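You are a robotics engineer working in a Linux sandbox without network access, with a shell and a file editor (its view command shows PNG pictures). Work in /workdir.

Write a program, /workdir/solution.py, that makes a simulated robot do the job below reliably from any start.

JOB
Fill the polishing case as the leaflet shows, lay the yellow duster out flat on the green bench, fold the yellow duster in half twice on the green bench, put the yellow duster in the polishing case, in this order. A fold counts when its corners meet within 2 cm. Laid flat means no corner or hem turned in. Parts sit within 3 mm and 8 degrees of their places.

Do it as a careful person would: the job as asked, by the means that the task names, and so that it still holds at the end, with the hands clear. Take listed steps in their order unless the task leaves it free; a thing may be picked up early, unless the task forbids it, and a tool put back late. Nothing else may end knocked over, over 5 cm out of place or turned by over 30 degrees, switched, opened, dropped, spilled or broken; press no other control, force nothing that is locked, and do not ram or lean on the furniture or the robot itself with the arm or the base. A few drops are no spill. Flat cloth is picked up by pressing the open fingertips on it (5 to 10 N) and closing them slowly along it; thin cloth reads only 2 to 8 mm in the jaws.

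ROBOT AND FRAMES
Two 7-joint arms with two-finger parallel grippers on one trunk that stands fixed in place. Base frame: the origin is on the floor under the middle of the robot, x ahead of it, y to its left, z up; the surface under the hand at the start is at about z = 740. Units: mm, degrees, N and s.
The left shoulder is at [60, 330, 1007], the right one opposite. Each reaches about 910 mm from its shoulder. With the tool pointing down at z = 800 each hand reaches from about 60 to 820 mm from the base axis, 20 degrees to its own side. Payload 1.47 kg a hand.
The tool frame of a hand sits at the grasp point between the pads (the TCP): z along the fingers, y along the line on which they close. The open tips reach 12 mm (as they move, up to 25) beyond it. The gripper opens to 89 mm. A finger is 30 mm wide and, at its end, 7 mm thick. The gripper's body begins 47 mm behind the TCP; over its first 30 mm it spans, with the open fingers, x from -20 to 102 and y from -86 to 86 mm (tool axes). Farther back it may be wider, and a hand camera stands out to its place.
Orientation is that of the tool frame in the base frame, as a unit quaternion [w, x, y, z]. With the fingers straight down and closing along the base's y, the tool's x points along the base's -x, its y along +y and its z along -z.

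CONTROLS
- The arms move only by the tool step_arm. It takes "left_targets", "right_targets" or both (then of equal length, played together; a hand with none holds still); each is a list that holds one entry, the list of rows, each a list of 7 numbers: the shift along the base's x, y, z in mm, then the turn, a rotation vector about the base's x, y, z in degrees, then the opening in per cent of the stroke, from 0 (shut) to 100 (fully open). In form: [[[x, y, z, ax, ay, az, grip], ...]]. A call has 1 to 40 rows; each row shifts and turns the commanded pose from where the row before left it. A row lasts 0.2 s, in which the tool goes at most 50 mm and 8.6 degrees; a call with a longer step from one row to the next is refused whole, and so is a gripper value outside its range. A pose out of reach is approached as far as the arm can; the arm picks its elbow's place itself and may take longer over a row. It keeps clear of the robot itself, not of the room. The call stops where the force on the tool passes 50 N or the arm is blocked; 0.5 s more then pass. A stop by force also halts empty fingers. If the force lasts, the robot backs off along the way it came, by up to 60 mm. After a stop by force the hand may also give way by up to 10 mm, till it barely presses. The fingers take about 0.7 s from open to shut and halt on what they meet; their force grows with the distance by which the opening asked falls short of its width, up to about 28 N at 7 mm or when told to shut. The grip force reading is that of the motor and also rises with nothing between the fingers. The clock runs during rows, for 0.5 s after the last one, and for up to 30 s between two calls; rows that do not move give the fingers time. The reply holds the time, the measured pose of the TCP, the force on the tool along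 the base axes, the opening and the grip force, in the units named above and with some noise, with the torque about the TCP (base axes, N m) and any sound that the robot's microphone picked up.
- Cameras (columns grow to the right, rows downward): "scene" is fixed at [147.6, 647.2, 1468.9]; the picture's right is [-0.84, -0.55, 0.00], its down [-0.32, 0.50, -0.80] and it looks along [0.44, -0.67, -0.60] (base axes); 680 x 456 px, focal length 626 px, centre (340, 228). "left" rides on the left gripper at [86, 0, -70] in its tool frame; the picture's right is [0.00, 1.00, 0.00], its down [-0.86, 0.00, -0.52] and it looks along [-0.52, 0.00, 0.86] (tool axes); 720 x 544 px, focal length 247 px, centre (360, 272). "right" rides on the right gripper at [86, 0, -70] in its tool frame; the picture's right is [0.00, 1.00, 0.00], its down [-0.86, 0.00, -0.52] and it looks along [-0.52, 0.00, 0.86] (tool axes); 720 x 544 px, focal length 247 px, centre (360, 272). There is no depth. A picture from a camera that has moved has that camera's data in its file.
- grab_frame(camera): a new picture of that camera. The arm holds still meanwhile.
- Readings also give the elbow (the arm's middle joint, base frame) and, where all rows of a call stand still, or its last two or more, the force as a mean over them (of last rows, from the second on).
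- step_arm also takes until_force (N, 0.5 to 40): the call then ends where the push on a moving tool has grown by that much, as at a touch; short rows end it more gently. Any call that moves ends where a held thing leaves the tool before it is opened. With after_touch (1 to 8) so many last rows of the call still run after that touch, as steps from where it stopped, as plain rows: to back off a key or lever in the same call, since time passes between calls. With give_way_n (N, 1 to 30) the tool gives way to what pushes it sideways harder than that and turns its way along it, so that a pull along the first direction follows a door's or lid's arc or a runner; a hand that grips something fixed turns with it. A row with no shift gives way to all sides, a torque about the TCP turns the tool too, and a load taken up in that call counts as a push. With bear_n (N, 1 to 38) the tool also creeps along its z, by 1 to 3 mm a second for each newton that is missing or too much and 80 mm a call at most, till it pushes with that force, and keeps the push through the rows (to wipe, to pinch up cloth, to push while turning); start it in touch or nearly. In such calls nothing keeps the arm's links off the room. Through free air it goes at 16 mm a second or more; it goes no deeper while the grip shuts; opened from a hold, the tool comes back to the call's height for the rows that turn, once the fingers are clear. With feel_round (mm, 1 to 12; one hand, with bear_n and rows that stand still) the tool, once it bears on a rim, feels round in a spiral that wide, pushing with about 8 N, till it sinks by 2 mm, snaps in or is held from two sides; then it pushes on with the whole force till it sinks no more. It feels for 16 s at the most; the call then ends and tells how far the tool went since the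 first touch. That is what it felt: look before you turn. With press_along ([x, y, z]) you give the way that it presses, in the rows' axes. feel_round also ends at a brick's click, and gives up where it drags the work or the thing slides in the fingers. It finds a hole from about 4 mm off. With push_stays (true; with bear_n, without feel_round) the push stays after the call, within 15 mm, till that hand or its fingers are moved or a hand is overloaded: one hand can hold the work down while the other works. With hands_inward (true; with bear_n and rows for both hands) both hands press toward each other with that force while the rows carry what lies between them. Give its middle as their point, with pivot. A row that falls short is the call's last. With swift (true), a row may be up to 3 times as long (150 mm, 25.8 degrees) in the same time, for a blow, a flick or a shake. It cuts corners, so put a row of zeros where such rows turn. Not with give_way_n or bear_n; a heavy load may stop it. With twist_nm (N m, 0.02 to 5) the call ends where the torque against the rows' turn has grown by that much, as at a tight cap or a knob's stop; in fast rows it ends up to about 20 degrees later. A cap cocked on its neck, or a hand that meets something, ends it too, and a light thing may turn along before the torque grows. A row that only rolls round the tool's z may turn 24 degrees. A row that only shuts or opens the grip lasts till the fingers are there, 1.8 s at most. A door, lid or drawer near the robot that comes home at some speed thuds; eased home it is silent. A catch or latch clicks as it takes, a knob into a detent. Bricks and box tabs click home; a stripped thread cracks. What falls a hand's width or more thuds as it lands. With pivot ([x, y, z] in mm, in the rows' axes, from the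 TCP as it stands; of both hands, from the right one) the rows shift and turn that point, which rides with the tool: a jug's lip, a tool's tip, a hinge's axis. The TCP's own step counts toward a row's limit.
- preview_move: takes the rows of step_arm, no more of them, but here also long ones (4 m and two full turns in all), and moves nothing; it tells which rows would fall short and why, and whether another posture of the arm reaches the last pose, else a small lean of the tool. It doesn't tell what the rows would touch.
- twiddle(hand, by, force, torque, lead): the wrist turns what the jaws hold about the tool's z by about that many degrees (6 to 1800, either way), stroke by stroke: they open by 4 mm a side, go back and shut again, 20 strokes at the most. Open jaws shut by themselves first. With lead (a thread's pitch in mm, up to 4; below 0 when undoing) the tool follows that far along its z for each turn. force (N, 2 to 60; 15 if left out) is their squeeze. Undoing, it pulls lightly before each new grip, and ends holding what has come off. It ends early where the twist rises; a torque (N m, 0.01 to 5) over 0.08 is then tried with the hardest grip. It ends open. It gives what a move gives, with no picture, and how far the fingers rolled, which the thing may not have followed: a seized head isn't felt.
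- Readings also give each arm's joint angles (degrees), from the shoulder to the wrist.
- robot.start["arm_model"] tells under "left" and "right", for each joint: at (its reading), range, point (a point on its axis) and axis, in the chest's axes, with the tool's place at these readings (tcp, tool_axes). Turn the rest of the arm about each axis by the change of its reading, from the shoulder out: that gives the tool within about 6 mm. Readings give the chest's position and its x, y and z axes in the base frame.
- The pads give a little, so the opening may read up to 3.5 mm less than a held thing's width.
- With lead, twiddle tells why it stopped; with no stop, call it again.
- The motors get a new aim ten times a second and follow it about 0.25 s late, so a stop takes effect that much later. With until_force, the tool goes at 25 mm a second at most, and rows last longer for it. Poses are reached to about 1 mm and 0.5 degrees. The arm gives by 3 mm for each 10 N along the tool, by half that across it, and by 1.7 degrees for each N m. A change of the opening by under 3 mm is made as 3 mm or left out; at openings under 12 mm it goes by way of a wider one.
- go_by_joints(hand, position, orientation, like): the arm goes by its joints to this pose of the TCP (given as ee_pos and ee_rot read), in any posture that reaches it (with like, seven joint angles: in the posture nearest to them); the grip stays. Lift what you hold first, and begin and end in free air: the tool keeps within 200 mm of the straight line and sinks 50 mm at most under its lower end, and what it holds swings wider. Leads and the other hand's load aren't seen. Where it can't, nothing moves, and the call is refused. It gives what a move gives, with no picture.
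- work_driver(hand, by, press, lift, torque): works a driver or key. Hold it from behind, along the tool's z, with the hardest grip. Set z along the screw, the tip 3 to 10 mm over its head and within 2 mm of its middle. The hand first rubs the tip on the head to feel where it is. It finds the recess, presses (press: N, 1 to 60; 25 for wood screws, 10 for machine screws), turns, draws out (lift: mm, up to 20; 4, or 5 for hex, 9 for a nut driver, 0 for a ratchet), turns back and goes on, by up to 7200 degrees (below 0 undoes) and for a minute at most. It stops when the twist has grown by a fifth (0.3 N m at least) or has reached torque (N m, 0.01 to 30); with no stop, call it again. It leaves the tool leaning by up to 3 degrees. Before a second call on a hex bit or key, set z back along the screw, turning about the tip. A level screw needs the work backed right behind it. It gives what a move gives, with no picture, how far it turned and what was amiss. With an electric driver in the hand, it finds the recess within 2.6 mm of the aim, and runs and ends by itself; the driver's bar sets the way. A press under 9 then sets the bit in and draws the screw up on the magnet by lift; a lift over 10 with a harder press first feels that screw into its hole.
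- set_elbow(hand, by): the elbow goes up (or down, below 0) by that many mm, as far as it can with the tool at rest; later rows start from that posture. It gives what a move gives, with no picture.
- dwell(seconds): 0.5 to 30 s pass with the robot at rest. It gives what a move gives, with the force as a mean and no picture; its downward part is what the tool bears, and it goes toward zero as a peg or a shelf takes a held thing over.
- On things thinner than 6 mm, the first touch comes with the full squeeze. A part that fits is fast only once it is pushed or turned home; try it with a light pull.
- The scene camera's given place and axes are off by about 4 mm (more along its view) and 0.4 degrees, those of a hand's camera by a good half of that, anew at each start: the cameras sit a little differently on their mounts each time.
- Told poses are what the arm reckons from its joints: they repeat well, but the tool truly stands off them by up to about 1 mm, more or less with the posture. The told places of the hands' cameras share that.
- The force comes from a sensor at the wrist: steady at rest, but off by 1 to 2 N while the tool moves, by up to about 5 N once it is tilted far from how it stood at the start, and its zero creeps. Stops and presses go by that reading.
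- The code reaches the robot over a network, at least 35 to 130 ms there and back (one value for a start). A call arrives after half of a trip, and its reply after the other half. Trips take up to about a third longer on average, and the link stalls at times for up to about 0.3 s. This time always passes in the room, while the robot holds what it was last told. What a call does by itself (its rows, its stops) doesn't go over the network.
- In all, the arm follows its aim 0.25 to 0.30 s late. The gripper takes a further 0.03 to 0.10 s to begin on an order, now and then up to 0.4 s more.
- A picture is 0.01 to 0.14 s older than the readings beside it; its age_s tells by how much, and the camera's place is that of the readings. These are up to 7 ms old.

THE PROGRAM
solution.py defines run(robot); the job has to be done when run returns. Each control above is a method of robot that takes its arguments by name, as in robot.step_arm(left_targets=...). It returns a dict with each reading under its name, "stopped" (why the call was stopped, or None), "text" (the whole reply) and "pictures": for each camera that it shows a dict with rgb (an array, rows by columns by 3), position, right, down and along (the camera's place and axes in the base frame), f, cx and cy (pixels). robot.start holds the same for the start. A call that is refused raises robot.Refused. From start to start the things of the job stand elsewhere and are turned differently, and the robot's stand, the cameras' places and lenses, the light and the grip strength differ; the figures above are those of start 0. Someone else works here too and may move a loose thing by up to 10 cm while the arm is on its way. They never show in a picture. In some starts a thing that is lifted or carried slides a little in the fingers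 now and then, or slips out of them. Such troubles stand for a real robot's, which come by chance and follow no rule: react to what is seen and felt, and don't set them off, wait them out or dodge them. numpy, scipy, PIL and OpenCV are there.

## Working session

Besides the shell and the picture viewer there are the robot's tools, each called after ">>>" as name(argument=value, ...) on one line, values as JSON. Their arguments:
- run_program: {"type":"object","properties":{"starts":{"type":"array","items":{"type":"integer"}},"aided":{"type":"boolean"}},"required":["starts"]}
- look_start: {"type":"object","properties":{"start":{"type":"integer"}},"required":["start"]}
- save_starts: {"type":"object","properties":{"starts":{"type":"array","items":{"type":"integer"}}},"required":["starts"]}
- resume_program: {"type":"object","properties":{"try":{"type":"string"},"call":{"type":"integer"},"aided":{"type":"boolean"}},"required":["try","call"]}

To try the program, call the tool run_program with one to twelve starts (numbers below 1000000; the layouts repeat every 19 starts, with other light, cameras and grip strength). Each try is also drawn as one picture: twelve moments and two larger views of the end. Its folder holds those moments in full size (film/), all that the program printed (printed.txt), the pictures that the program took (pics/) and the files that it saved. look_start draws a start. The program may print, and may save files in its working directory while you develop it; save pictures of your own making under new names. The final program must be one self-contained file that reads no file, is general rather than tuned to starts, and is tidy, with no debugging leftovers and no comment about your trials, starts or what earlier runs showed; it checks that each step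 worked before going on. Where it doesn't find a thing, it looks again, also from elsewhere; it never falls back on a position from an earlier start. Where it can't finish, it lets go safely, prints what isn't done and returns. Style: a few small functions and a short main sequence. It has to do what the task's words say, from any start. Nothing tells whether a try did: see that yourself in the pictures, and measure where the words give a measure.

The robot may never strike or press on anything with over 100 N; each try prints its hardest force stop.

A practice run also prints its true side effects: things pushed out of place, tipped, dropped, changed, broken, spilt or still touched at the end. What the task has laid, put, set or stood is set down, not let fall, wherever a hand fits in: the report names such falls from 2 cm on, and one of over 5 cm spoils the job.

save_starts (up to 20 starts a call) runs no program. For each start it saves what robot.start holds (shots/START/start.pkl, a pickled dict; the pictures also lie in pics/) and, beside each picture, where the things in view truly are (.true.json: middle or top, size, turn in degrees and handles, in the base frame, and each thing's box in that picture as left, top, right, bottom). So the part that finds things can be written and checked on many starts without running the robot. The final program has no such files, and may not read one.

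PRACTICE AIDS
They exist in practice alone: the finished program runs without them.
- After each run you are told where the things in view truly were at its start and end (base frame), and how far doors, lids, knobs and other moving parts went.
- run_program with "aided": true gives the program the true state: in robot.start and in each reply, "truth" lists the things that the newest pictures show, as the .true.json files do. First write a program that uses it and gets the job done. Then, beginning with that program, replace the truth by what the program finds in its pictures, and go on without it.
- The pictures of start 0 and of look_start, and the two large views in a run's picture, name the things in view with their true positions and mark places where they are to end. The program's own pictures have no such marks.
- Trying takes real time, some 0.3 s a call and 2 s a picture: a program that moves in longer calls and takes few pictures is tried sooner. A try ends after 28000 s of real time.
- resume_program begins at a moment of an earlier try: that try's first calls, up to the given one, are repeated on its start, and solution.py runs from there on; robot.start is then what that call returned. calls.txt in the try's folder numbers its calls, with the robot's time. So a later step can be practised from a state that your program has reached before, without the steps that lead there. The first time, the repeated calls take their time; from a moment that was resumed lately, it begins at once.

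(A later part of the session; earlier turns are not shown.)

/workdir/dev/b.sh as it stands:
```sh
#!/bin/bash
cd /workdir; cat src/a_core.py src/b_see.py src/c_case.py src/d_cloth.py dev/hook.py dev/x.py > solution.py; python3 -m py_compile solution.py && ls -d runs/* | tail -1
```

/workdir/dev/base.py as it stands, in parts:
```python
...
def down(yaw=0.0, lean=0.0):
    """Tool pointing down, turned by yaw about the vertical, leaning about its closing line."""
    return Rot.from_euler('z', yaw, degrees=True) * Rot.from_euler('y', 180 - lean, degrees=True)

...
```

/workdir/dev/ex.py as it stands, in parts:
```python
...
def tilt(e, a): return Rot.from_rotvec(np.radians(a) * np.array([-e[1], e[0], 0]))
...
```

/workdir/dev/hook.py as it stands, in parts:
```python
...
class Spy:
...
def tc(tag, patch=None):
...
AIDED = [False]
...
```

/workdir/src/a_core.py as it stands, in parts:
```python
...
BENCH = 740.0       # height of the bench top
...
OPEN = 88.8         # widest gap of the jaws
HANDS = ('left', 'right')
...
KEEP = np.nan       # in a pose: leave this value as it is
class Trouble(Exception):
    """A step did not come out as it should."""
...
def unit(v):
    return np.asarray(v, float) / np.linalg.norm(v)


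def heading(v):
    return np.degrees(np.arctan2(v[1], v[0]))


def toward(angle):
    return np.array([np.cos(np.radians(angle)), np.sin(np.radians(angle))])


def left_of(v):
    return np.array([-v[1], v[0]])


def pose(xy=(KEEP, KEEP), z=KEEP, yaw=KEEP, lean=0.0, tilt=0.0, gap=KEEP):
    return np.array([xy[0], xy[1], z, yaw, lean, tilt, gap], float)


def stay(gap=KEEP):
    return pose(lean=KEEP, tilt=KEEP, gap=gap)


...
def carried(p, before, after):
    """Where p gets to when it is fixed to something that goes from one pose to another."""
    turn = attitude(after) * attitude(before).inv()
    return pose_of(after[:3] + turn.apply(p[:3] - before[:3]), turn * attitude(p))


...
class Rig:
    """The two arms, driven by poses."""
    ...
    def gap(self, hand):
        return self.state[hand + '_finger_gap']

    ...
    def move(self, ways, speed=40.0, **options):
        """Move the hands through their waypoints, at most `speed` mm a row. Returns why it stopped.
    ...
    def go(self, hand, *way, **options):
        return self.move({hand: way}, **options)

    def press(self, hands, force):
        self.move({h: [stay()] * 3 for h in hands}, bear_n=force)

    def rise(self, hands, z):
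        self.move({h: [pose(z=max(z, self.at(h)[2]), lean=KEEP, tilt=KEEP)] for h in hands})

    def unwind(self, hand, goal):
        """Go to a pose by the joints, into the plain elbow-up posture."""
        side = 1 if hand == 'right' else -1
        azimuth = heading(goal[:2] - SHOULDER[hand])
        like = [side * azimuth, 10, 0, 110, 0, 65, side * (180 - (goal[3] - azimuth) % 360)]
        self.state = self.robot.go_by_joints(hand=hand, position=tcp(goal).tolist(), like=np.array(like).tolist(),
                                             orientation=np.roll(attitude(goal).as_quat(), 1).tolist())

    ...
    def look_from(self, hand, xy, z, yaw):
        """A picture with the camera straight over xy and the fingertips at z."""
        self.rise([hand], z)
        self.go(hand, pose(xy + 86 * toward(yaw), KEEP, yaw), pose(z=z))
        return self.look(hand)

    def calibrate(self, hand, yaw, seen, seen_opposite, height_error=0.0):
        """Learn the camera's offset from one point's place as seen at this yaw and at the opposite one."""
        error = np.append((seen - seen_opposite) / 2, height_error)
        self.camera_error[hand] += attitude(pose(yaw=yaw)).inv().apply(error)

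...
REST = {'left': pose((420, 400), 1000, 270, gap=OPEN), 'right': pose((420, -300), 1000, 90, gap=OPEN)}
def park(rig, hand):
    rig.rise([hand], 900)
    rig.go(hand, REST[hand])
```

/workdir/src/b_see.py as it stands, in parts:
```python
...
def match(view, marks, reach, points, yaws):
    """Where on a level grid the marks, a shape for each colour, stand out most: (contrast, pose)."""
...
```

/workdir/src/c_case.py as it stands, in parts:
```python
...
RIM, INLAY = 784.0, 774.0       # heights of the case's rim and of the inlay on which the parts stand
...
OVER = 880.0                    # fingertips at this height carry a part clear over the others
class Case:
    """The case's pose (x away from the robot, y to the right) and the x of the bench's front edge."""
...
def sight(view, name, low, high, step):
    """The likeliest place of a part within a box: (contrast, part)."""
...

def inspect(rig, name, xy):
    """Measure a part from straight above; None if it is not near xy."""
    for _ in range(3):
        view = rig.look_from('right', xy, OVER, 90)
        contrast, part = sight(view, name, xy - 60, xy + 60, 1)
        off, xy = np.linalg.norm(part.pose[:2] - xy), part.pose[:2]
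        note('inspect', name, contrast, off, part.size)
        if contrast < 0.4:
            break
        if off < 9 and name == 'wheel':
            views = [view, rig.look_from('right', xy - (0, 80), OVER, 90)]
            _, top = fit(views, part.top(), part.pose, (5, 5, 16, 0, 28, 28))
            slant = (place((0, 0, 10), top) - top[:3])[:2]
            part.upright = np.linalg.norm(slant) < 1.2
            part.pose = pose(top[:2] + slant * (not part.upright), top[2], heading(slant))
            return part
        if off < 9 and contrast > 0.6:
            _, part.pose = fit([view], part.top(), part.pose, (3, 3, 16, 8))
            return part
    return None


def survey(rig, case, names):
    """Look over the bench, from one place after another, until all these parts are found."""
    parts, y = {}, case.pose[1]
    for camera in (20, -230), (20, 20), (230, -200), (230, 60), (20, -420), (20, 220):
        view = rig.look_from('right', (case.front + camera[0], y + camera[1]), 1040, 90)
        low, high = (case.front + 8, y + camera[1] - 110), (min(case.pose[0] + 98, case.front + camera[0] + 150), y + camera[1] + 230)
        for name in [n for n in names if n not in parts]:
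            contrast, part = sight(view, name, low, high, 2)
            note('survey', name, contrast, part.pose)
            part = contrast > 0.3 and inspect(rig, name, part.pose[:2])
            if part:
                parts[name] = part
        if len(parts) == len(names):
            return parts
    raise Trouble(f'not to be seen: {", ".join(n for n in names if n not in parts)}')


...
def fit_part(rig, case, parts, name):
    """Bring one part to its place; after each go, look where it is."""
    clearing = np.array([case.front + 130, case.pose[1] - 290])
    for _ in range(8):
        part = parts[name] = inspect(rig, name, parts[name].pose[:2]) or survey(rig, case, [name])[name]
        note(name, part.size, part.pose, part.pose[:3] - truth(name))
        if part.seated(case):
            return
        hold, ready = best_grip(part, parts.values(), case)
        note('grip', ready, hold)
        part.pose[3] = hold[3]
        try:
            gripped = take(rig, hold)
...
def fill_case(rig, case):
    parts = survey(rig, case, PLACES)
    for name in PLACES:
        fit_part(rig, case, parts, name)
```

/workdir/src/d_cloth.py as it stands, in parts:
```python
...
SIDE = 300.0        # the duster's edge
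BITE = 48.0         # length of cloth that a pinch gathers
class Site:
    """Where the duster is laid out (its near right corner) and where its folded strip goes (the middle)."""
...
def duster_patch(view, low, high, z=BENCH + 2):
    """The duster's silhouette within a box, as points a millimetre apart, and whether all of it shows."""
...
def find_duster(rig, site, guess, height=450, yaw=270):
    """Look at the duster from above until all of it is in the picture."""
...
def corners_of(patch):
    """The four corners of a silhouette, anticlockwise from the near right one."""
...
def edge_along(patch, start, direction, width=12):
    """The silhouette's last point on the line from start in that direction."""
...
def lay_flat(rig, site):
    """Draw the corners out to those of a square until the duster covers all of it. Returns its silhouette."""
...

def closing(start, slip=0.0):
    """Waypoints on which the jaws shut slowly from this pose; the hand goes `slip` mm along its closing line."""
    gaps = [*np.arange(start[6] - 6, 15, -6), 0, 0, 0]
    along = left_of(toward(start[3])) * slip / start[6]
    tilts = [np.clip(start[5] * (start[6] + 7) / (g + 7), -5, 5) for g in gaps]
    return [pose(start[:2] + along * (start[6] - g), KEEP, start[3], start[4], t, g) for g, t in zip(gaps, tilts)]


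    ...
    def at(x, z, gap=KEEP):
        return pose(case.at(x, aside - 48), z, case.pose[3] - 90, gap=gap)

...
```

```bash
cd /workdir; cat dev/w.py; echo ------; cat dev/fake.py; echo -----; sed -n '/^def takeY/,$p' runs/124*/solution.py | head -90; ls runs | tail -30
```

```text
def sweep(start, fixed, stop=15, last=4, step=4, tmax=5):
    along = left_of(toward(start[3])) * fixed / 2
    gaps = [*np.arange(start[6] - step, stop, -step)] + [0, 0, 0] * (stop == 15)
    return [pose(start[:2] + along * (start[6] - max(g, last)), KEEP, start[3], start[4], np.clip(start[5] * (start[6] + 7) / (g + 7), -tmax, tmax), g) for g in gaps]
def grab(rig, hand, start, fixed, F, stop, lift, tmax=5):
    rig.go(hand, *sweep(start, fixed, stop, tmax=tmax), bear_n=F)
    if stop > 15:
        p = rig.at(hand); d = left_of(toward(start[3])) * fixed * (p[6] - 4) / 2
        rig.go(hand, pose(p[:2] + d * .4, p[2] + lift + .8 * F, gap=0), pose(p[:2] + d, gap=0), stay())
def takeV(rig, case, patch, laneL=27, lane=90, leanL=28, deep=76, G=84, FL=8, FR=10, GL=60, up=(4, 12), fol=(12, 16), tl=2, stopL=22, liftL=6, both=True, low=763):
    c = corners_of(patch)
    across = unit(c[1] - c[2]); way = -left_of(across)
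    end, middle = (edge_along(patch, c[2] + across * l, -way, 15) for l in (laneL, lane))
    delta(rig, '')
    start = pose(end + way * (GL / 2 - 5), BENCH + 3 + 0.26 * leanL, heading(across), leanL, -tl, GL)
    grip = pose(middle + way * (deep - G / 2), BENCH - 3, heading(-across), 0, 1, G)
    rig.unwind('left', pose(end - across * 150, 940, heading(across)))
    rig.unwind('right', pose(grip[:2] + across * 100, 940, grip[3]))
    together(rig, [pose(start[:2] - across * 40, 850, *start[3:]), pose(grip, 850, *grip[3:])], [pose(start, 790, *start[3:]), pose(grip, 775, *grip[3:])], [start, grip], speed=25)
    rig.move({'right': [stay()] * 3}, bear_n=FR, push_stays=True)
    rig.press(['left'], FL)
    def grabL():
        rig.go('left', *sweep(start, -1, stopL), bear_n=FL)
        if stopL > 15:
            p = rig.at('left'); d = way * (p[6] - 4) / 2
            rig.go('left', pose(p[:2] + d * .4, p[2] + liftL + .8 * FL, lean=KEEP, gap=0), pose(p[:2] + d, lean=KEEP, gap=0), stay())
    grabL()
    rig.robot.grab_frame(camera='left'); delta(rig, 'pinch')
    held = rig.at('left')[:2]; z = 743 + .26 * leanL
    rig.go('left', pose(held + way * up[0], z + up[1], lean=KEEP), pose(held + way * fol[0], z + fol[1], lean=KEEP), speed=8)
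    delta(rig, 'raise')
    grip[5] = 2
    rig.go('right', *sweep(grip, 1, tmax=10), bear_n=6)
    delta(rig, 'clamp')
    frame = pose(c.mean(0) + way * ((middle - c.mean(0)) @ way + deep), BENCH, heading(way))
    held = {h: rig.at(h) for h in HANDS}; held['right'][5] = 0
    def carry(*frames, **kw): rig.move({h: [np.append(carried(p, frame, f)[:6], f[6]) for f in frames] for h, p in held.items()}, **kw)
    def up(d, z): return pose(frame[:2] + way * d, z, frame[3])
    def to(x, z, gap=KEEP): return pose(case.at(-x, -45), z, case.pose[3], gap=gap)
    carry(up(10, 778), up(50, 848), up(50, 880), speed=12)
    rig.look('left'); print(str((TC() - rig.at('right')[:3]).round().astype(int).tolist()).replace(' ', ''))
    end = deep - 82
    carry(to(140, 880), speed=20); carry(to(135, 860), to(90, 838), to(end + 30, 800), to(end + 6, 775), to(end, low), speed=12)
    delta(rig, 'laid')
    carry(to(end - 8, low, 30), to(end - 15, 788), to(end - 35, 838), speed=8)
    rig.go('left', pose(rig.at('left')[:2] + (-60, 250), 900, 270))
VAR = dict()
def run(robot):
    rig = Rig(Spy(robot)); AIDED[0] = 'truth' in robot.start
    case = FakeCase(*LAY[START % 19]); site = FakeSite(case); v = VAR
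    try:
        patch = find_duster(rig, site, site.strip - (70, 0), 300)
        takeV(rig, case, patch, **v)
        rig.look_from('right', case.at(0, -10), 900, 90); tc('case')
    except Trouble as e: report(rig, e)
------
class FakeCase(Case):
    def __init__(s, x, y): s.pose = pose((x, y), RIM, 180); s.front = x - 229
class FakeSite:
    def __init__(s, case):
        s.front, s.free_from = case.front, case.pose[1] + 165
        x = min(case.front + 40, 375)
        s.corner = np.array([x, max(s.free_from + 30, -60)]); s.strip = np.array([x + 160, max(s.free_from + 65, -25) + 75])
LAY = {0:(534,-265),2:(534,-265),8:(534,-265),10:(534,-265),1:(584,-365),3:(484,-215),6:(484,-215),14:(484,-215),17:(484,-215),4:(584,-215),5:(484,-165),18:(484,-165),7:(584,-315),9:(584,-265),13:(584,-265),11:(534,-315),15:(534,-315),12:(534,-165),16:(434,-265)}
-----
def takeY(rig, patch, laneL=22, lane=85, deep=76, G=84, FL=14, FR=6, GL=62, up=(2, 20), fol=(12, 24), tl=1, stopL=22, liftL=8, stopR=15, liftR=8, tr=2, tmaxR=12):
    c = corners_of(patch)
    across = unit(c[1] - c[2]); way = -left_of(across)
    end, middle = (edge_along(patch, c[2] + across * l, -way, 15) for l in (laneL, lane))
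    delta(rig, '')
    start = pose(end + way * (GL / 2 - 5), BENCH + 3, heading(across), 0, -tl, GL)
    grip = pose(middle + way * (deep - G / 2), BENCH - 3, heading(-across), 0, tr, G)
    rig.unwind('left', pose(end - across * 100, 940, heading(across)))
    rig.unwind('right', pose(grip[:2] + across * 130, 940, grip[3]))
    rig.go('left', pose(start, 800, *start[3:]), start); rig.press(['left'], FL)
    grab(rig, 'left', start, -1, FL, stopL, liftL)
    rig.robot.grab_frame(camera='left'); delta(rig, 'pinch')
    held = rig.at('left')[:2]
    rig.go('left', pose(held + way * up[0], 743 + up[1], lean=28), speed=8)
    delta(rig, 'raise')
    rig.go('right', pose(grip[:2] + across * 60, 880, *grip[3:]), pose(grip, 815, *grip[3:]), grip, speed=25)
    rig.move({'right': [stay()] * 3}, bear_n=FR, push_stays=True)
    rig.go('left', pose(held + way * fol[0], 743 + fol[1], lean=KEEP), speed=8)
    rig.robot.grab_frame(camera='right')
    grab(rig, 'right', grip, 1, FR, stopR, liftR, tmaxR)
    rig.go('left', stay(30), stay())
    rig.go('left', pose(held - across * 50, 830, lean=28), pose(held - across * 200, 850, 270, 55, gap=OPEN), speed=25)
    delta(rig, 'clamp')
    frame = pose(c.mean(0) + way * ((middle - c.mean(0)) @ way + deep), BENCH, heading(way))
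    return frame, way, deep
def lay(rig, case, frame, way, deep, low=763):
    held = {'right': rig.at('right')}; held['right'][5] = 0
    def carry(*frames, **kw): rig.move({h: [np.append(carried(p, frame, f)[:6], f[6]) for f in frames] for h, p in held.items()}, **kw)
    def up(d, z): return pose(frame[:2] + way * d, z, frame[3])
    def to(x, z, gap=KEEP): return pose(case.at(-x, -48), z, case.pose[3], gap=gap)
    carry(up(10, 778), up(50, 848), up(50, 880), speed=12)
    rig.look('left'); print(str((TC() - rig.at('right')[:3]).round().astype(int).tolist()).replace(' ', ''))
    end = deep - 82
    carry(to(140, 880), speed=20); carry(to(135, 860), to(90, 838), to(end + 30, 800), to(end + 6, 775), to(end, low), speed=12)
    delta(rig, 'laid')
    carry(to(end - 8, low, 30), to(end - 15, 788), to(end - 35, 838), speed=8)
VAR = dict()
def run(robot):
    rig = Rig(Spy(robot)); AIDED[0] = 'truth' in robot.start
    case = FakeCase(*LAY[START % 19]); site = FakeSite(case); v = VAR
    try:
        patch = find_duster(rig, site, site.strip - (70, 0), 300)
        lay(rig, case, *takeY(rig, patch, **v))
        rig.look_from('right', case.at(0, -10), 900, 90); tc('case')
    except Trouble as e: report(rig, e)
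104_start37
105_start37
106_start19
106_start20
106_start23
106_start35
107_start37
108_start37
109_start37
110_start37
111_start37
112_start37
113_start37
114_start37
115_start20
116_start19
117_start19
118_start19
119_start19
120_start20
121_start19
122_start20
123_start19
124_start19
125_start20
126_start37
127_start20
128_start37
129_start20
130_start37
```

```bash
cd /workdir; cat runs/106_start19/printed.txt; echo; cat runs/106_start23/printed.txt; echo; cat runs/106_start20/printed.txt; echo; cat runs/106_start35/printed.txt; ls runs/106_start19; cat shots/*/pics/000_scene.true.json 2>/dev/null | head -c 3000
```

```text
felt [1.3, 0.8, 3.0]
FILLED
left error [-3.8  0.7  0. ]
flat seen-true [[1, 0], [0, 3], [-2, 0], [0, 0]] area 0.99
hang1 2.4 2.4 B-T z near 5 far 0
fold1 bottom-top near (2, -11) far (4, -2) len 301
lift2 6.4 3.2 B2, T2 - tips [[0, 19, -2], [0, 23, 3]]
let2 spread 25 T1,T2,B2 - B1 [[-4, 12, 0], [1, 9, 15], [6, 2, 21]]
fold2 spread 17 T1,T2,B2 - B1 [[-4, 12, 0], [-2, 9, 11], [1, 3, 13]]
raise 3.2 0.0 -1,1|-2,1|11,15|-11,4; clamp 88.8 4.4 -2,2|-3,2|-5,0|0,-6; laid 88.8 2.8 6,-2|7,-5|6,-10|118,-214; let 88.8 29.6 0,0|0,0|-1,1|0,1; case spread 15 T1,T2,B2 - B1 [[-1, 13, 0], [0, 7, 3], [12, 9, 3]]

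FILLED
left error [-1.7 -3.3  0. ]
flat seen-true [[0, 0], [1, 0], [2, 0], [1, 1]] area 1.00
hang1 2.4 2.4 B-T z near 3 far -1
fold1 bottom-top near (5, -11) far (5, -4) len 302
lift2 4.3 12.0 B2, T2 - tips [[-2, 20, -2], [-1, 23, 4]]
let2 spread 13 T1,T2,B2 - B1 [[-9, 10, 0], [-13, 0, 3], [-9, -3, 3]]
fold2 spread 13 T1,T2,B2 - B1 [[-9, 10, 0], [-13, 0, 3], [-9, -3, 3]]
raise 4.8 0.0 0,-1|2,1|0,1|-8,-8; clamp 88.8 3.1 -1,0|-5,-2|-9,-2|10,0; laid 88.8 3.1 -2,-5|5,-5|0,-7|126,-196; let 88.8 30.4 0,0|0,0|6,2|0,0; case spread 15 T1,T2,B2 - B1 [[-12, 4, 0], [-11, -6, 3], [-12, -9, 3]]

TROUBLE the part has slipped [[420, 400, 1000, 270, 0, 0, 89], [389, -188, 880, 278, 0, 0, 0]] []
TROUBLE the right hand did not get there: stopped in row 15 (right hand): the held thing left the tool; the commanded pose is now the measured one [[420, 400, 1000, 270, 0, 0, 89], [489, -653, 869, 180, 0, 0, 0]] []
FILLED
left error [-1.2 -2.1  0. ]
flat seen-true [[0, 1], [-1, 0], [2, -1], [2, 1]] area 0.99
hang1 2.3 2.3 B-T z near 1 far -4
fold1 bottom-top near (8, -11) far (10, -2) len 300
lift2 12.5 3.6 B2, T2 - tips [[4, 25, -7], [3, 27, 15]]
let2 spread 34 T1,T2,B2 - B1 [[-12, 7, 0], [-5, -7, 15], [15, -4, 18]]
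fold2 spread 20 T1,T2,B2 - B1 [[-12, 7, 0], [-9, -8, 2], [-1, -8, 7]]
raise 2.0 0.0 -1,-1|1,-2|18,23|-20,-10; clamp 88.8 6.3 -1,1|-2,0|7,-2|0,2; laid 88.8 2.6 13,1|12,-24|-20,-6|141,-312; let 88.8 29.7 1,1|-1,0|1,-1|0,0; case spread 53 T1,T2,B2 - B1 [[0, 9, 16], [1, -34, 15], [5, 6, -20]]

TROUBLE the right hand did not get there: out of reach [[420, 400, 1000, 270, 0, 0, 89], [152, -229, 880, 90, 0, 0, 89]] ["ow 2 (row 2: the arm would meet the robot's body; short by 21.0 mm and 0.0 degrees)"]
calls.txt
film
film.png
joints.txt
notes.txt
pics
printed.txt
solution.py
{"time_s": 0.0, "things": [{"name": "white compound bar", "centre": [391.0, -273.0, 783.0], "size": [30.0, 22.0, 62.0], "yaw": 133.0, "tilt": 0, "foot_top_z": [752.0, 814.0], "box": [492, 215, 514, 250]}, {"name": "red compound bar", "centre": [359.0, -195.0, 783.0], "size": [30.0, 22.0, 62.0], "yaw": 77.0, "tilt": 0, "foot_top_z": [752.0, 814.0], "box": [491, 243, 517, 283]}, {"name": "blue compound bar", "centre": [365.0, -415.0, 783.0], "size": [30.0, 22.0, 62.0], "yaw": 171.0, "tilt": 0, "foot_top_z": [752.0, 814.0], "box": [530, 183, 555, 218]}, {"name": "hard buffing wheel", "centre": [329.0, -339.0, 758.0], "size": [54.0, 54.0, 20.0], "yaw": -69.0, "tilt": 21, "foot_top_z": [736.0, 780.0], "box": [530, 223, 561, 251]}, {"name": "yellow duster", "centre": [709.0, 323.0, 753.0], "corners": [[586.0, 264.0, 741.0], [803.0, 238.0, 741.0], [821.0, 393.0, 741.0], [621.0, 420.0, 741.0]], "top_z": 785.0, "own_corners": [[586.0, 264.0, 741.0], [803.0, 238.0, 741.0], [821.0, 393.0, 741.0], [621.0, 420.0, 741.0]], "lies_open": 0.4, "box": [41, 334, 226, 456]}, {"name": "green bench", "top": [695.0, -192.0, 740.0], "size": [1280.0, 780.0], "yaw": -90.0}, {"name": "polishing case", "top": [534.0, -217.0, 758.0], "size":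 [188.0, 192.0], "yaw": -90.0}, {"name": "polishing case", "centre": [534.0, -265.0, 779.0], "size": [300.0, 208.0, 54.0], "yaw": -90.0, "tilt": 0, "foot_top_z": [752.0, 806.0], "box": [341, 166, 510, 288]}, {"name": "polishing board", "centre": [492.0, -265.0, 746.0], "size": [320.0, 304.0, 12.0], "yaw": -90.0, "tilt": 0, "foot_top_z": [740.0, 752.0], "box": [335, 201, 553, 316]}]}{"time_s": 0.0, "things": [{"name": "white compound bar", "centre": [390.0, -189.0, 771.0], "size": [30.0, 22.0, 62.0], "yaw": -172.0, "tilt": 0, "foot_top_z": [740.0, 802.0], "box": [253, 256, 272, 286]}, {"name": "red compound bar", "centre": [431.0, -245.0, 783.0], "size": [30.0, 22.0, 62.0], "yaw": -28.0, "tilt": 0, "foot_top_z": [752.0, 814.0], "box": [284, 255, 302, 283]}, {"name": "blue compound bar", "centre": [379.0, -531.0, 771.0], "size": [30.0, 22.0, 62.0], "yaw": -52.0, "tilt": 0, "foot_top_z": [740.0, 802.0], "box": [374, 351, 393, 379]}, {"name": "hard buffing wheel", "centre": [423.0, -460.0, 762.0], "size": [54.0, 54.0, 20.0], "yaw": -90.0, "tilt": 0, "foot_top_z": [752.0, 772.0], "box": [354, 317, 382, 345]}, {"name": "yellow duster", "centre": [714.0, 233.0, 753.0], "corners": [[613.0, 317.0, 741.0], [601.0, 157.0, 741.0], [819.0, 162.0, 741.0], [814.0, 319.0, 741.0]], "top_z": 785.0, "own_corners": [[601.0, 157.0, 741.0], [819.0, 162.0, 741.0], [814.0, 319.0, 741.0], [613.0, 317.0, 741.0]], "lies_open": 0.4, "box": [208, 130, 290, 178]}, {"name": "green bench", "top": [745.0, -292.0, 740.0], "size": [1280.0, 780.0], "yaw": -90.0}, {"name": "polishing case", "top": [584.0, -318.0, 758.0], "size": [188.0, 192.0], "yaw": -90.0}, {"name": "polishing case", "centre": [584.0, -365.0, 779.0], "size": [300.0, 208.0, 54.0], "yaw": -90.0, "tilt": 0, "
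```

View /workdir/start0/pics/000_scene.png

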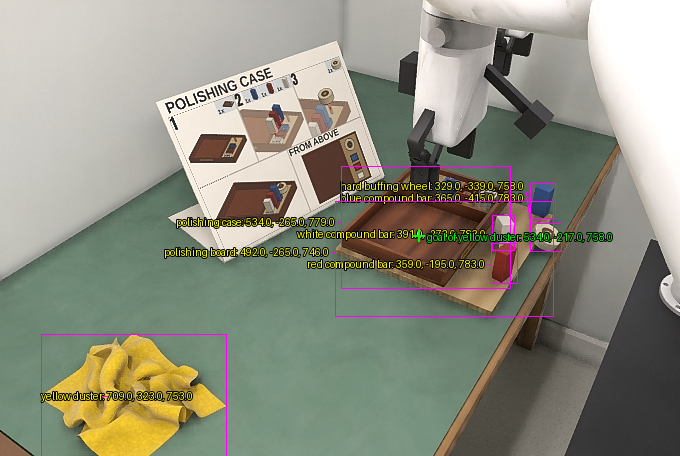

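```bash
cd /workdir; cp -r src dev/src_w6; rm -f src/hook_cloth.py
python3 - <<'E'
import re
def strip(fn):
    s=open(fn).read()
    s='\n'.join(l for l in s.split('\n') if not re.match(r'\s*(note|report|probe|delta)\(',l) and 'TRUTH' not in l)
    open(fn,'w').write(s)
for f in 'a_core','c_case','d_cloth': strip('src/%s.py'%f)
s=open('src/c_case.py').read()
s=s.replace('''def inspect(rig, name, xy):
    """Measure a part from straight above; None if it is not near xy."""
    for _ in range(3):
        view = rig.look_from('right', xy, OVER, 90)
        contrast, part = sight(view, name, xy - 60, xy + 60, 1)
''','''def inspect(rig, case, name, xy):
    """Measure a part from straight above; None if it is not near xy."""
    low, high = np.maximum(xy - 65, (case.front + 8, -np.inf)), xy + 65
    for _ in range(3):
        view = rig.look_from('right', xy, OVER, 90)
        contrast, part = sight(view, name, low, high, 1)
''')
s=s.replace("inspect(rig, name, part.pose[:2])","inspect(rig, case, name, part.pose[:2])").replace("inspect(rig, name, parts[name].pose[:2])","inspect(rig, case, name, parts[name].pose[:2])")
s=s.replace("except Trouble as e:","except Trouble:")
open('src/c_case.py','w').write(s)
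E
grep -n "survey\|inspect" runs/106_start35/notes.txt | tail -20; ls runs/106_start35/pics | tail; cat dev/strip.py; cat dev/b.sh
```

```text
3:survey blue 0.76 [255.0, -432.9, 836.0, 160.0, 0.0, 0.0]
4:inspect blue 0.91 11.18 22 30 62
5:inspect blue 0.92 1.41 22 30 62
6:survey red 0.64 [265.0, -266.9, 836.0, 180.0, 0.0, 0.0]
7:inspect red 0.64 50.99 22 30 62
8:inspect red 0.94 9.06 22 30 62
9:inspect red 0.93 1.00 22 30 62
10:survey white 0.39 [251.0, -282.9, 770.0, 90.0, 0.0, 0.0]
11:inspect white 0.43 63.57 62 22 30
12:inspect white 0.62 62.10 22 30 62
037_right.json
037_right.png
042_right.json
042_right.png
046_right.json
046_right.png
051_right.json
051_right.png
056_right.json
056_right.png
import cv2,glob,numpy as np,sys
# strip.py dir cols scale first last
d=sys.argv[1]; cols=int(sys.argv[2]); sc=float(sys.argv[3]); pick=eval(sys.argv[4])
ims=[]
for dd in d.split(','):
  fs=[f for f in sorted(glob.glob(f'runs/{dd}*/pics/*.png')) if '/000_' not in f]
  for i in pick:
    f=fs[i]; im=np.ascontiguousarray(cv2.imread(f)[20:380,180:540][::-1,::-1]); im=cv2.resize(im,None,fx=sc,fy=sc,interpolation=cv2.INTER_AREA)
    cv2.putText(im,f.split('/')[-1][:-4],(5,14),0,0.45,(0,0,255),1); ims.append(im)
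while len(ims)%cols: ims.append(ims[0]*0)
cv2.imwrite('dev/a.png',np.vstack([np.hstack(ims[i:i+cols]) for i in range(0,len(ims),cols)]))
#!/bin/bash
cd /workdir; cat src/a_core.py src/b_see.py src/c_case.py src/d_cloth.py dev/hook.py dev/x.py > solution.py; python3 -m py_compile solution.py && ls -d runs/* | tail -1
```

```bash
cd /workdir; cat runs/106_start35/notes.txt; python3 - <<'E'
import cv2,glob,numpy as np
fs=[f for f in sorted(glob.glob('runs/106_start35/pics/*_right.png')) if '/000_' not in f]
print(fs)
ims=[cv2.resize(cv2.imread(f)[:380],None,fx=.6,fy=.6,interpolation=cv2.INTER_AREA) for f in fs[3:]]
while len(ims)%3: ims.append(ims[0]*0)
cv2.imwrite('dev/a.png',np.vstack([np.hstack(ims[i:i+3]) for i in range(0,len(ims),3)]))
E
```

```text
case 0.64 [437.0, -264.0, 784.0, 180.0, 0.0, 0.0]
calibrated [432.6, -264.6, 782.0, 180.1, 0.0, 0.0] [436.1, -265.1, 782.0, 180.0, 0.0, 0.0] [0.3, -1.8, 2.0]
survey blue 0.76 [255.0, -432.9, 836.0, 160.0, 0.0, 0.0]
inspect blue 0.91 11.18 22 30 62
inspect blue 0.92 1.41 22 30 62
survey red 0.64 [265.0, -266.9, 836.0, 180.0, 0.0, 0.0]
inspect red 0.64 50.99 22 30 62
inspect red 0.94 9.06 22 30 62
inspect red 0.93 1.00 22 30 62
survey white 0.39 [251.0, -282.9, 770.0, 90.0, 0.0, 0.0]
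inspect white 0.43 63.57 62 22 30
inspect white 0.62 62.10 22 30 62
TROUBLE the right hand did not get there: out of reach
['runs/106_start35/pics/008_right.png', 'runs/106_start35/pics/013_right.png', 'runs/106_start35/pics/018_right.png', 'runs/106_start35/pics/023_right.png', 'runs/106_start35/pics/028_right.png', 'runs/106_start35/pics/032_right.png', 'runs/106_start35/pics/037_right.png', 'runs/106_start35/pics/042_right.png', 'runs/106_start35/pics/046_right.png', 'runs/106_start35/pics/051_right.png', 'runs/106_start35/pics/056_right.png']
```

View /workdir/dev/a.png

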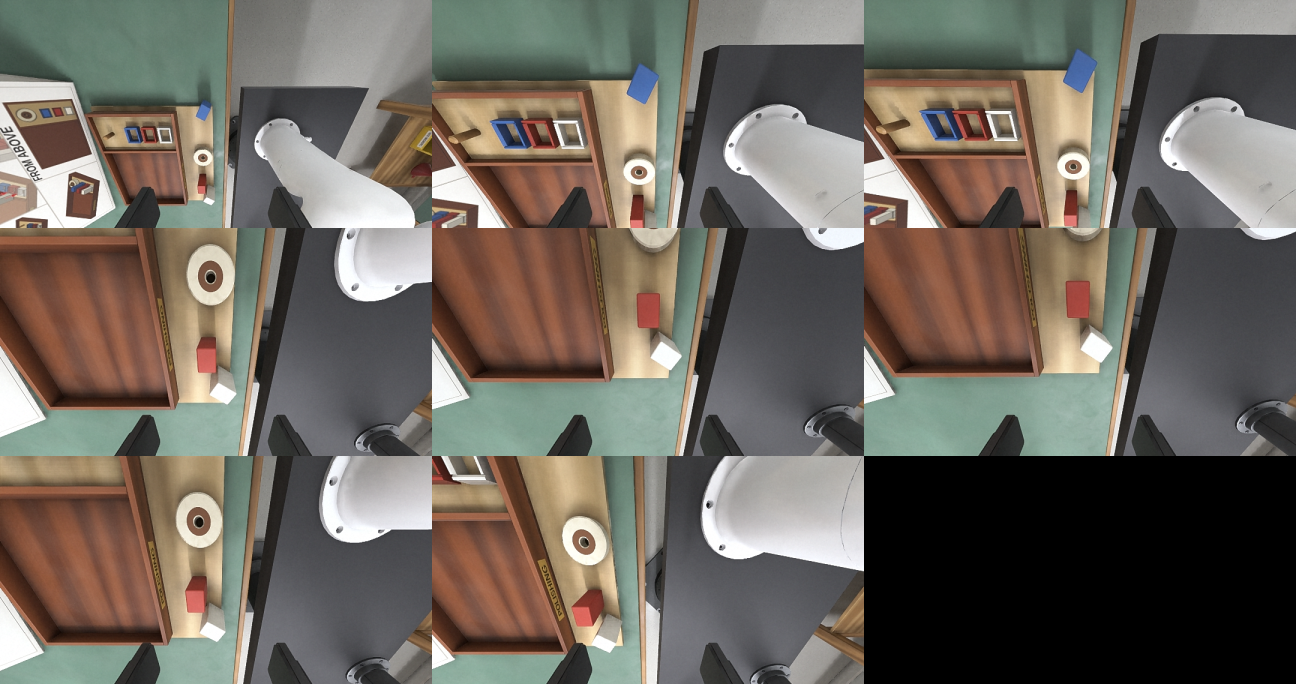

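```bash
cd /workdir; python3 - <<'E'
s=open('src/d_cloth.py').read()
head=s[:s.index('def closing(')]
tail='''def measure_flat(rig, site, patch):
    """The flat duster's silhouette, freed of the left camera's offset by two opposite looks."""
    one, other = (find_duster(rig, site, patch.mean(0), 400, yaw) for yaw in (90, 270))
    rig.calibrate('left', 90, one.mean(0), other.mean(0))
    return other + (one.mean(0) - other.mean(0)) / 2


def check_size(patch, length, width, slack=22):
    sides = sorted(cv2.minAreaRect(patch.astype(np.float32))[1])
    if np.abs(np.subtract(sides, (width, length))).max() > slack or len(patch) < 0.85 * length * width:
        raise Trouble(f'the duster measures {sides[1]:.0f} by {sides[0]:.0f} mm')


def closing(start, slip=0.0, until=15, step=6, steepest=5):
    """Waypoints on which the jaws close slowly from this pose; the hand goes `slip` mm along its closing line."""
    gaps = [*np.arange(start[6] - step, until, -step)] + [0, 0, 0] * (until <= 15)
    along = left_of(toward(start[3])) * slip / start[6]
    tilts = [np.clip(start[5] * (start[6] + 7) / (g + 7), -steepest, steepest) for g in gaps]
    return [pose(start[:2] + along * (start[6] - g), KEEP, start[3], start[4], t, g) for g, t in zip(gaps, tilts)]


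def pinch(rig, starts, force, slips=None):
    """Set the open fingertips on the cloth, press and gather it between them."""
    rig.move({h: [pose(p, BENCH + 50, *p[3:]), pose(p, BENCH + 3 + 0.26 * p[4], *p[3:])] for h, p in starts.items()})
    rig.press(starts, force)
    rig.move({h: closing(p, slips[h] if slips else 0) for h, p in starts.items()}, bear_n=force)
    if min(rig.gap(h) for h in starts) < 1:
        raise Trouble('the pinch caught no cloth')


def together(rig, *stages, **options):
    """Move both hands; each stage is a pair of poses, left and right."""
    return rig.move(dict(zip(HANDS, zip(*stages))), **options)


def fold_first(rig, site, patch):
    """Lift the duster by its middle line, turn it, and lay it down with the fold toward the case."""
    corners = corners_of(patch)
    near = unit(corners[0] - corners[1])
    ends = (corners[2] + corners[3]) / 2 + 1.5 * near, (corners[0] + corners[1]) / 2 + 5.5 * near
    line = unit(ends[0] - ends[1])
    ends = edge_along(patch, ends[0], line) - 19 * line, edge_along(patch, ends[1], -line) + 19 * line
    middle, half = (ends[0] + ends[1]) / 2, np.linalg.norm(ends[0] - ends[1]) / 2

    def hands(xy, z, angle, gap=KEEP):
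        return [pose(xy + side * half * toward(angle), z, angle + 180, gap=gap) for side in (1, -1)]

    start, angle = heading(line), 8.0
    across = -left_of(toward(angle))
    crease = site.strip + 75 * across
    hang = crease - 230 * across
    for hand, over in zip(HANDS, hands(middle, 940, start)):
        rig.unwind(hand, over)
    together(rig, hands(middle, 900, start, BITE))
    pinch(rig, dict(zip(HANDS, hands(middle, BENCH, start, BITE))), 7)
    together(rig, *[hands(middle + (hang - middle) * k, 905, start + (angle - start) * k)
                    for k in np.linspace(0, 1, 6)], speed=20)
    together(rig, *[hands(crease - across * s, z, angle)
                    for s, z in ((230, 905), (230, 892), (120, 870), (30, 800), (0, 758))], speed=30)
    together(rig, hands(crease, 758, angle, 50), speed=15)
    together(rig, hands(crease + across * 10, 820, angle), speed=30)
    together(rig, [pose(site.strip + (60, 130), 960, 270), pose(site.strip + (-100, -150), 960, 100)])
    patch = find_duster(rig, site, site.strip, 300)
    check_size(patch, SIDE, SIDE / 2)
    return patch


def fold_second(rig, site, patch, bite=56, short=37, aside=-1):
    """Take the strip's far end, both layers, and lay it over on the near end."""
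    corners = corners_of(patch)
    way = unit(corners[3] - corners[2])
    across = left_of(way)
    width = (edge_along(patch, corners[2] + way * 30, across) - corners[2]) @ across
    lanes = {'left': 25, 'right': width - 22}
    far = {h: edge_along(patch, corners[2] + across * lanes[h], -way, 15) for h in HANDS}
    near = {h: edge_along(patch, corners[3] + across * lanes[h], way) for h in HANDS}
    yaw = {'left': heading(across), 'right': heading(-across)}
    lean, ahead = {'left': 0, 'right': 10}, {'left': -1, 'right': 1}

    def hands(share, z, tilt, more=0.0, gap=KEEP, spread=5):
        """Poses at that share of the way, `more` mm further on, pointing back by tilt."""
        return [pose(far[h] + (near[h] + across * aside - far[h]) * share + way * more, z,
                     yaw[h], lean[h] + spread, -tilt * ahead[h], gap) for h in HANDS]

    starts = dict(zip(HANDS, hands(0, BENCH, 0, bite / 2 - 3, bite, 0)))
    starts['left'][5] = -1.9
    for hand, p in starts.items():
        rig.unwind(hand, pose(p[:2] - toward(p[3]) * 100, 940, p[3]))
    rig.move({h: [pose(p[:2] - toward(p[3]) * 40, 860, *p[3:])] for h, p in starts.items()})
    pinch(rig, starts, 11, {h: ahead[h] * bite / 2 for h in HANDS})
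    together(rig, hands(0, 790, 0, bite + 8), hands(0.32, 830, 0), hands(0.5, 843, 5), hands(0.68, 820, 20),
             hands(1, 768, 40, -short), speed=12)
    together(rig, hands(1, 768, 40, -short, 40), speed=12)
    together(rig, hands(1, 808, 40, 40 - short), speed=8)
    together(rig, hands(1, 830, 0, -70, 0), speed=30)
    rig.go('right', pose(near['right'] + across * 100, 900, yaw['right']))
    rig.go('left', *[pose(near['left'] + way * s, z) for s, z in ((-70, 750), (20, 748), (20, 860))], speed=10)
    patch = find_duster(rig, site, site.strip - (70, 0), 300)
    check_size(patch, SIDE / 2, SIDE / 2)
    return patch


def take_packet(rig, patch, deep=76):
    """The left hand raises the last fold, and the right hand takes all layers there by their faces.

    Returns the pose of the packet's middle, moved on by the length that the fingers gathered.
    """
    corners = corners_of(patch)
    across = unit(corners[1] - corners[2])
    way = -left_of(across)
    end, middle = (edge_along(patch, corners[2] + across * lane, -way, 15) for lane in (22, 85))
    start = pose(end + way * 26, BENCH + 3, heading(across), 0, -1, 62)
    grip = pose(middle + way * (deep - 42), BENCH - 3, heading(-across), 0, 2, 84)
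    rig.unwind('left', pose(end - across * 100, 940, start[3]))
    rig.unwind('right', pose(grip[:2] + across * 130, 940, grip[3]))
    rig.go('left', pose(start, 800, *start[3:]), start)
    rig.press(['left'], 14)
    rig.go('left', *closing(start, -31, 22, 4), bear_n=14)
    held = end + way * 55
    rig.go('left', pose(held - way * 6, BENCH + 10, gap=0), pose(held), stay())
    rig.go('left', pose(held + way * 2, BENCH + 23, lean=28), speed=8)
    rig.go('right', pose(grip[:2] + across * 60, 880, *grip[3:]), pose(grip, 815, *grip[3:]), grip, speed=25)
    rig.move({'right': [stay()] * 3}, bear_n=6, push_stays=True)
    rig.go('left', pose(held + way * 12, BENCH + 27, lean=KEEP), speed=8)
    rig.go('right', *closing(grip, 40, 15, 4, 12), bear_n=6)
    rig.go('left', stay(30), stay())
    rig.go('left', pose(held - across * 50, 830, lean=28), pose(held - across * 200, 900, 270, gap=OPEN), speed=25)
    if rig.gap('right') < 1:
        raise Trouble('the fingers did not get the folded duster')
    centre = corners.mean(0)
    return pose(centre + way * ((middle - centre) @ way + deep), BENCH, heading(way))


def put_in_case(rig, case, packet):
    """Lift the packet, trail it in over the case's near wall and lay it down."""
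    held = rig.at('right')
    held[5] = 0

    def carry(*poses, speed=12):
        rig.go('right', *[np.append(carried(held, packet, p)[:6], p[6]) for p in poses], speed=speed)

    def over(x, z, gap=KEEP):
        return pose(case.at(x, -48), z, case.pose[3], gap=gap)

    carry(*[pose(packet[:2] + toward(packet[3]) * s, z, packet[3]) for s, z in ((10, 778), (50, 848), (50, 880))])
    carry(over(-140, 880), speed=20)
    carry(over(-135, 860), over(-90, 838), over(-16, 800), over(8, 775), over(14, 763))
    carry(over(22, 763, 30), over(29, 788), over(49, 838), speed=8)


def check_in_case(rig, case):
    view = rig.look_from('right', case.at(0, -20), 950, 90)
    patch, _ = duster_patch(view, case.at(0, -48) - 200, case.at(0, -48) + 200, INLAY - 12)
    if patch is None or np.abs(patch - case.at(0, -48)).max() > 104:
        raise Trouble('the duster does not lie within the case')
'''
open('src/d_cloth.py','w').write(head+tail)
open('src/e_main.py','w').write('''

# ---------------------------------------------------------------- the job

def let_go(rig):
    """Lower whatever is still held, open the hands and take them clear."""
    for hand in HANDS:
        try:
            if rig.asked[hand] == 0 and rig.gap(hand) > 1:
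                rig.go(hand, pose(z=BENCH + 12, lean=KEEP, tilt=KEEP), until_force=4)
            rig.go(hand, stay(rig.gap(hand) + 25), stay())
            rig.rise([hand], 940)
        except (Trouble, rig.robot.Refused):
            continue


def run(robot):
    rig = Rig(robot)
    steps = ['fill the case', 'lay the duster flat', 'fold it twice', 'put it in the case']
    try:
        for hand in HANDS:
            rig.unwind(hand, REST[hand])
        case = Case(rig)
        fill_case(rig, case)
        steps.pop(0)
        site = Site(rig, case)
        park(rig, 'right')
        patch = measure_flat(rig, site, lay_flat(rig, site))
        steps.pop(0)
        patch = fold_second(rig, site, fold_first(rig, site, patch))
        steps.pop(0)
        put_in_case(rig, case, take_packet(rig, patch))
        check_in_case(rig, case)
        park(rig, 'right')
    except (Trouble, robot.Refused) as trouble:
        let_go(rig)
        print(f'Not done: {", ".join(steps)} ({trouble})')
''')
E
cat > dev/t.sh <<'E'
#!/bin/bash
# tidy build
cd /workdir; cat src/a_core.py src/b_see.py src/c_case.py src/d_cloth.py src/e_main.py > solution.py; python3 -m py_compile solution.py && ls -d runs/* | tail -1
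E
cat > dev/b.sh <<'E'
#!/bin/bash
cd /workdir; cat src/a_core.py src/b_see.py src/c_case.py src/d_cloth.py src/e_main.py dev/hook.py $@ > solution.py; python3 -m py_compile solution.py && ls -d runs/* | tail -1
E
chmod +x dev/t.sh
cat > dev/x_full.py <<'E'
def wrap(name, after):
    f = globals()[name]
    def g(*a, **k):
        try: r = f(*a, **k)
        except Trouble as e:
            print('TROUBLE in', name, e); raise
        after(r, *a); return r
    globals()[name] = g
wrap('take', lambda r, *a: None); wrap('insert', lambda r, *a: None); wrap('set_down', lambda r, *a: print('set down', end='; '))
wrap('slide', lambda r, *a: print('s', end=''))
wrap('measure_flat', lambda r, *a: tc('flat', r))
_cs = check_size
def check_size(patch, length, width):
    print('size', np.round(sorted(cv2.minAreaRect(patch.astype(np.float32))[1])).tolist(), round(len(patch) / length / width, 2), end=' ')
    tc('fold1' if length > width else 'fold2'); _cs(patch, length, width)
wrap('pinch', lambda r, rig, *a: print('pinch %.1f %.1f' % (rig.gap('left'), rig.gap('right')), end='; '))
_ci = check_in_case
def check_in_case(rig, case):
    try: _ci(rig, case)
    finally: tc('case')
_run = run
def run(robot):
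    AIDED[0] = 'truth' in robot.start
    _run(Spy(robot))
E
dev/t.sh; python3 -m pyflakes solution.py 2>/dev/null; dev/b.sh dev/x_full.py
```

```text
runs/130_start37
runs/130_start37
```

```bash
cd /workdir; sed -i "s/pose(held - way \* 6, BENCH + 10, gap=0)/pose(held - way * 6, rig.at('left')[2] + 19, gap=0)/" src/d_cloth.py; dev/t.sh
```

```text
runs/130_start37
```

>>> run_program(starts=[54,40], aided=false)

```text
start 54: the program ran to its end; ended at 430 s after 272 calls; force stops 0; side effects: none; picture: runs/131_start54/film.png
truly, at the start (base frame, mm): white compound bar middle [254.0, -163.0, 783.0], turned -33.0 degrees; red compound bar middle [274.0, -208.0, 783.0], turned -90.0 degrees; blue compound bar middle [259.0, -423.0, 783.0], turned -118.0 degrees; hard buffing wheel middle [269.0, -290.0, 762.0], turned 18.0 degrees; yellow duster middle [614.0, 292.0, 753.0], its own corners [[521.0, 194.0, 741.0], [732.0, 246.0, 741.0], [694.0, 398.0, 741.0], [498.0, 352.0, 741.0]], 40% lying open; green bench top [595.0, -192.0, 740.0], turned -90.0 degrees; polishing case top [434.0, -217.0, 758.0], turned -90.0 degrees; polishing case middle [434.0, -265.0, 779.0], turned -90.0 degrees; polishing board middle [392.0, -265.0, 746.0], turned -90.0 degrees; polishing leaflet middle [685.0, -280.0, 873.0], turned -97.0 degrees
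truly, at the end (base frame, mm): white compound bar middle [357.0, -363.0, 805.0], turned -90.0 degrees; red compound bar middle [397.0, -363.0, 805.0], turned -90.0 degrees; blue compound bar middle [437.0, -363.0, 805.0], turned -90.0 degrees; hard buffing wheel middle [495.0, -363.0, 784.0], turned 8.0 degrees; yellow duster middle [409.0, 21.0, 742.0], its own corners [[241.0, 72.0, 742.0], [248.0, 62.0, 741.0], [548.0, 109.0, 741.0], [540.0, 114.0, 741.0]], 53% lying open; green bench top [595.0, -192.0, 740.0], turned -90.0 degrees; polishing case top [434.0, -218.0, 758.0], turned -90.0 degrees; polishing board middle [392.0, -265.0, 746.0], turned -90.0 degrees; polishing case middle [433.0, -266.0, 779.0], turned -90.0 degrees; polishing leaflet middle [685.0, -280.0, 873.0], turned -97.0 degrees
Not done: fold it twice, put it in the case (the duster measures 324 by 162 mm)

start 40: the program ran to its end; ended at 729 s after 416 calls; force stops 0; side effects: none; picture: runs/131_start40/film.png
truly, at the start (base frame, mm): white compound bar middle [389.0, -290.0, 783.0], turned 0.0 degrees; red compound bar middle [366.0, -218.0, 783.0], turned 150.0 degrees; blue compound bar middle [371.0, -341.0, 783.0], turned 42.0 degrees; hard buffing wheel middle [327.0, -404.0, 758.0], turned 8.0 degrees; yellow duster middle [691.0, 271.0, 753.0], its own corners [[583.0, 189.0, 741.0], [800.0, 207.0, 741.0], [787.0, 363.0, 741.0], [585.0, 349.0, 741.0]], 39% lying open; green bench top [695.0, -192.0, 740.0], turned -90.0 degrees; polishing case top [534.0, -218.0, 758.0], turned -90.0 degrees; polishing case middle [534.0, -265.0, 779.0], turned -90.0 degrees; polishing board middle [492.0, -265.0, 746.0], turned -90.0 degrees
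truly, at the end (base frame, mm): white compound bar middle [469.0, -404.0, 805.0], turned -103.0 degrees; red compound bar middle [508.0, -414.0, 805.0], turned 77.0 degrees; blue compound bar middle [558.0, -428.0, 801.0], turned 82.0 degrees; yellow duster middle [691.0, 271.0, 753.0], its own corners [[583.0, 189.0, 741.0], [800.0, 207.0, 741.0], [787.0, 363.0, 741.0], [585.0, 349.0, 741.0]], 39% lying open; green bench top [695.0, -192.0, 740.0], turned -90.0 degrees; polishing case top [577.0, -280.0, 758.0], turned -103.0 degrees; polishing board middle [492.0, -265.0, 746.0], turned -90.0 degrees; polishing case middle [566.0, -326.0, 779.0], turned -103.0 degrees; red tape gun middle [694.0, 579.0, 769.0], turned 10.0 degrees
Not done: fill the case, lay the duster flat, fold it twice, put it in the case (the wheel part is not in its place)
```

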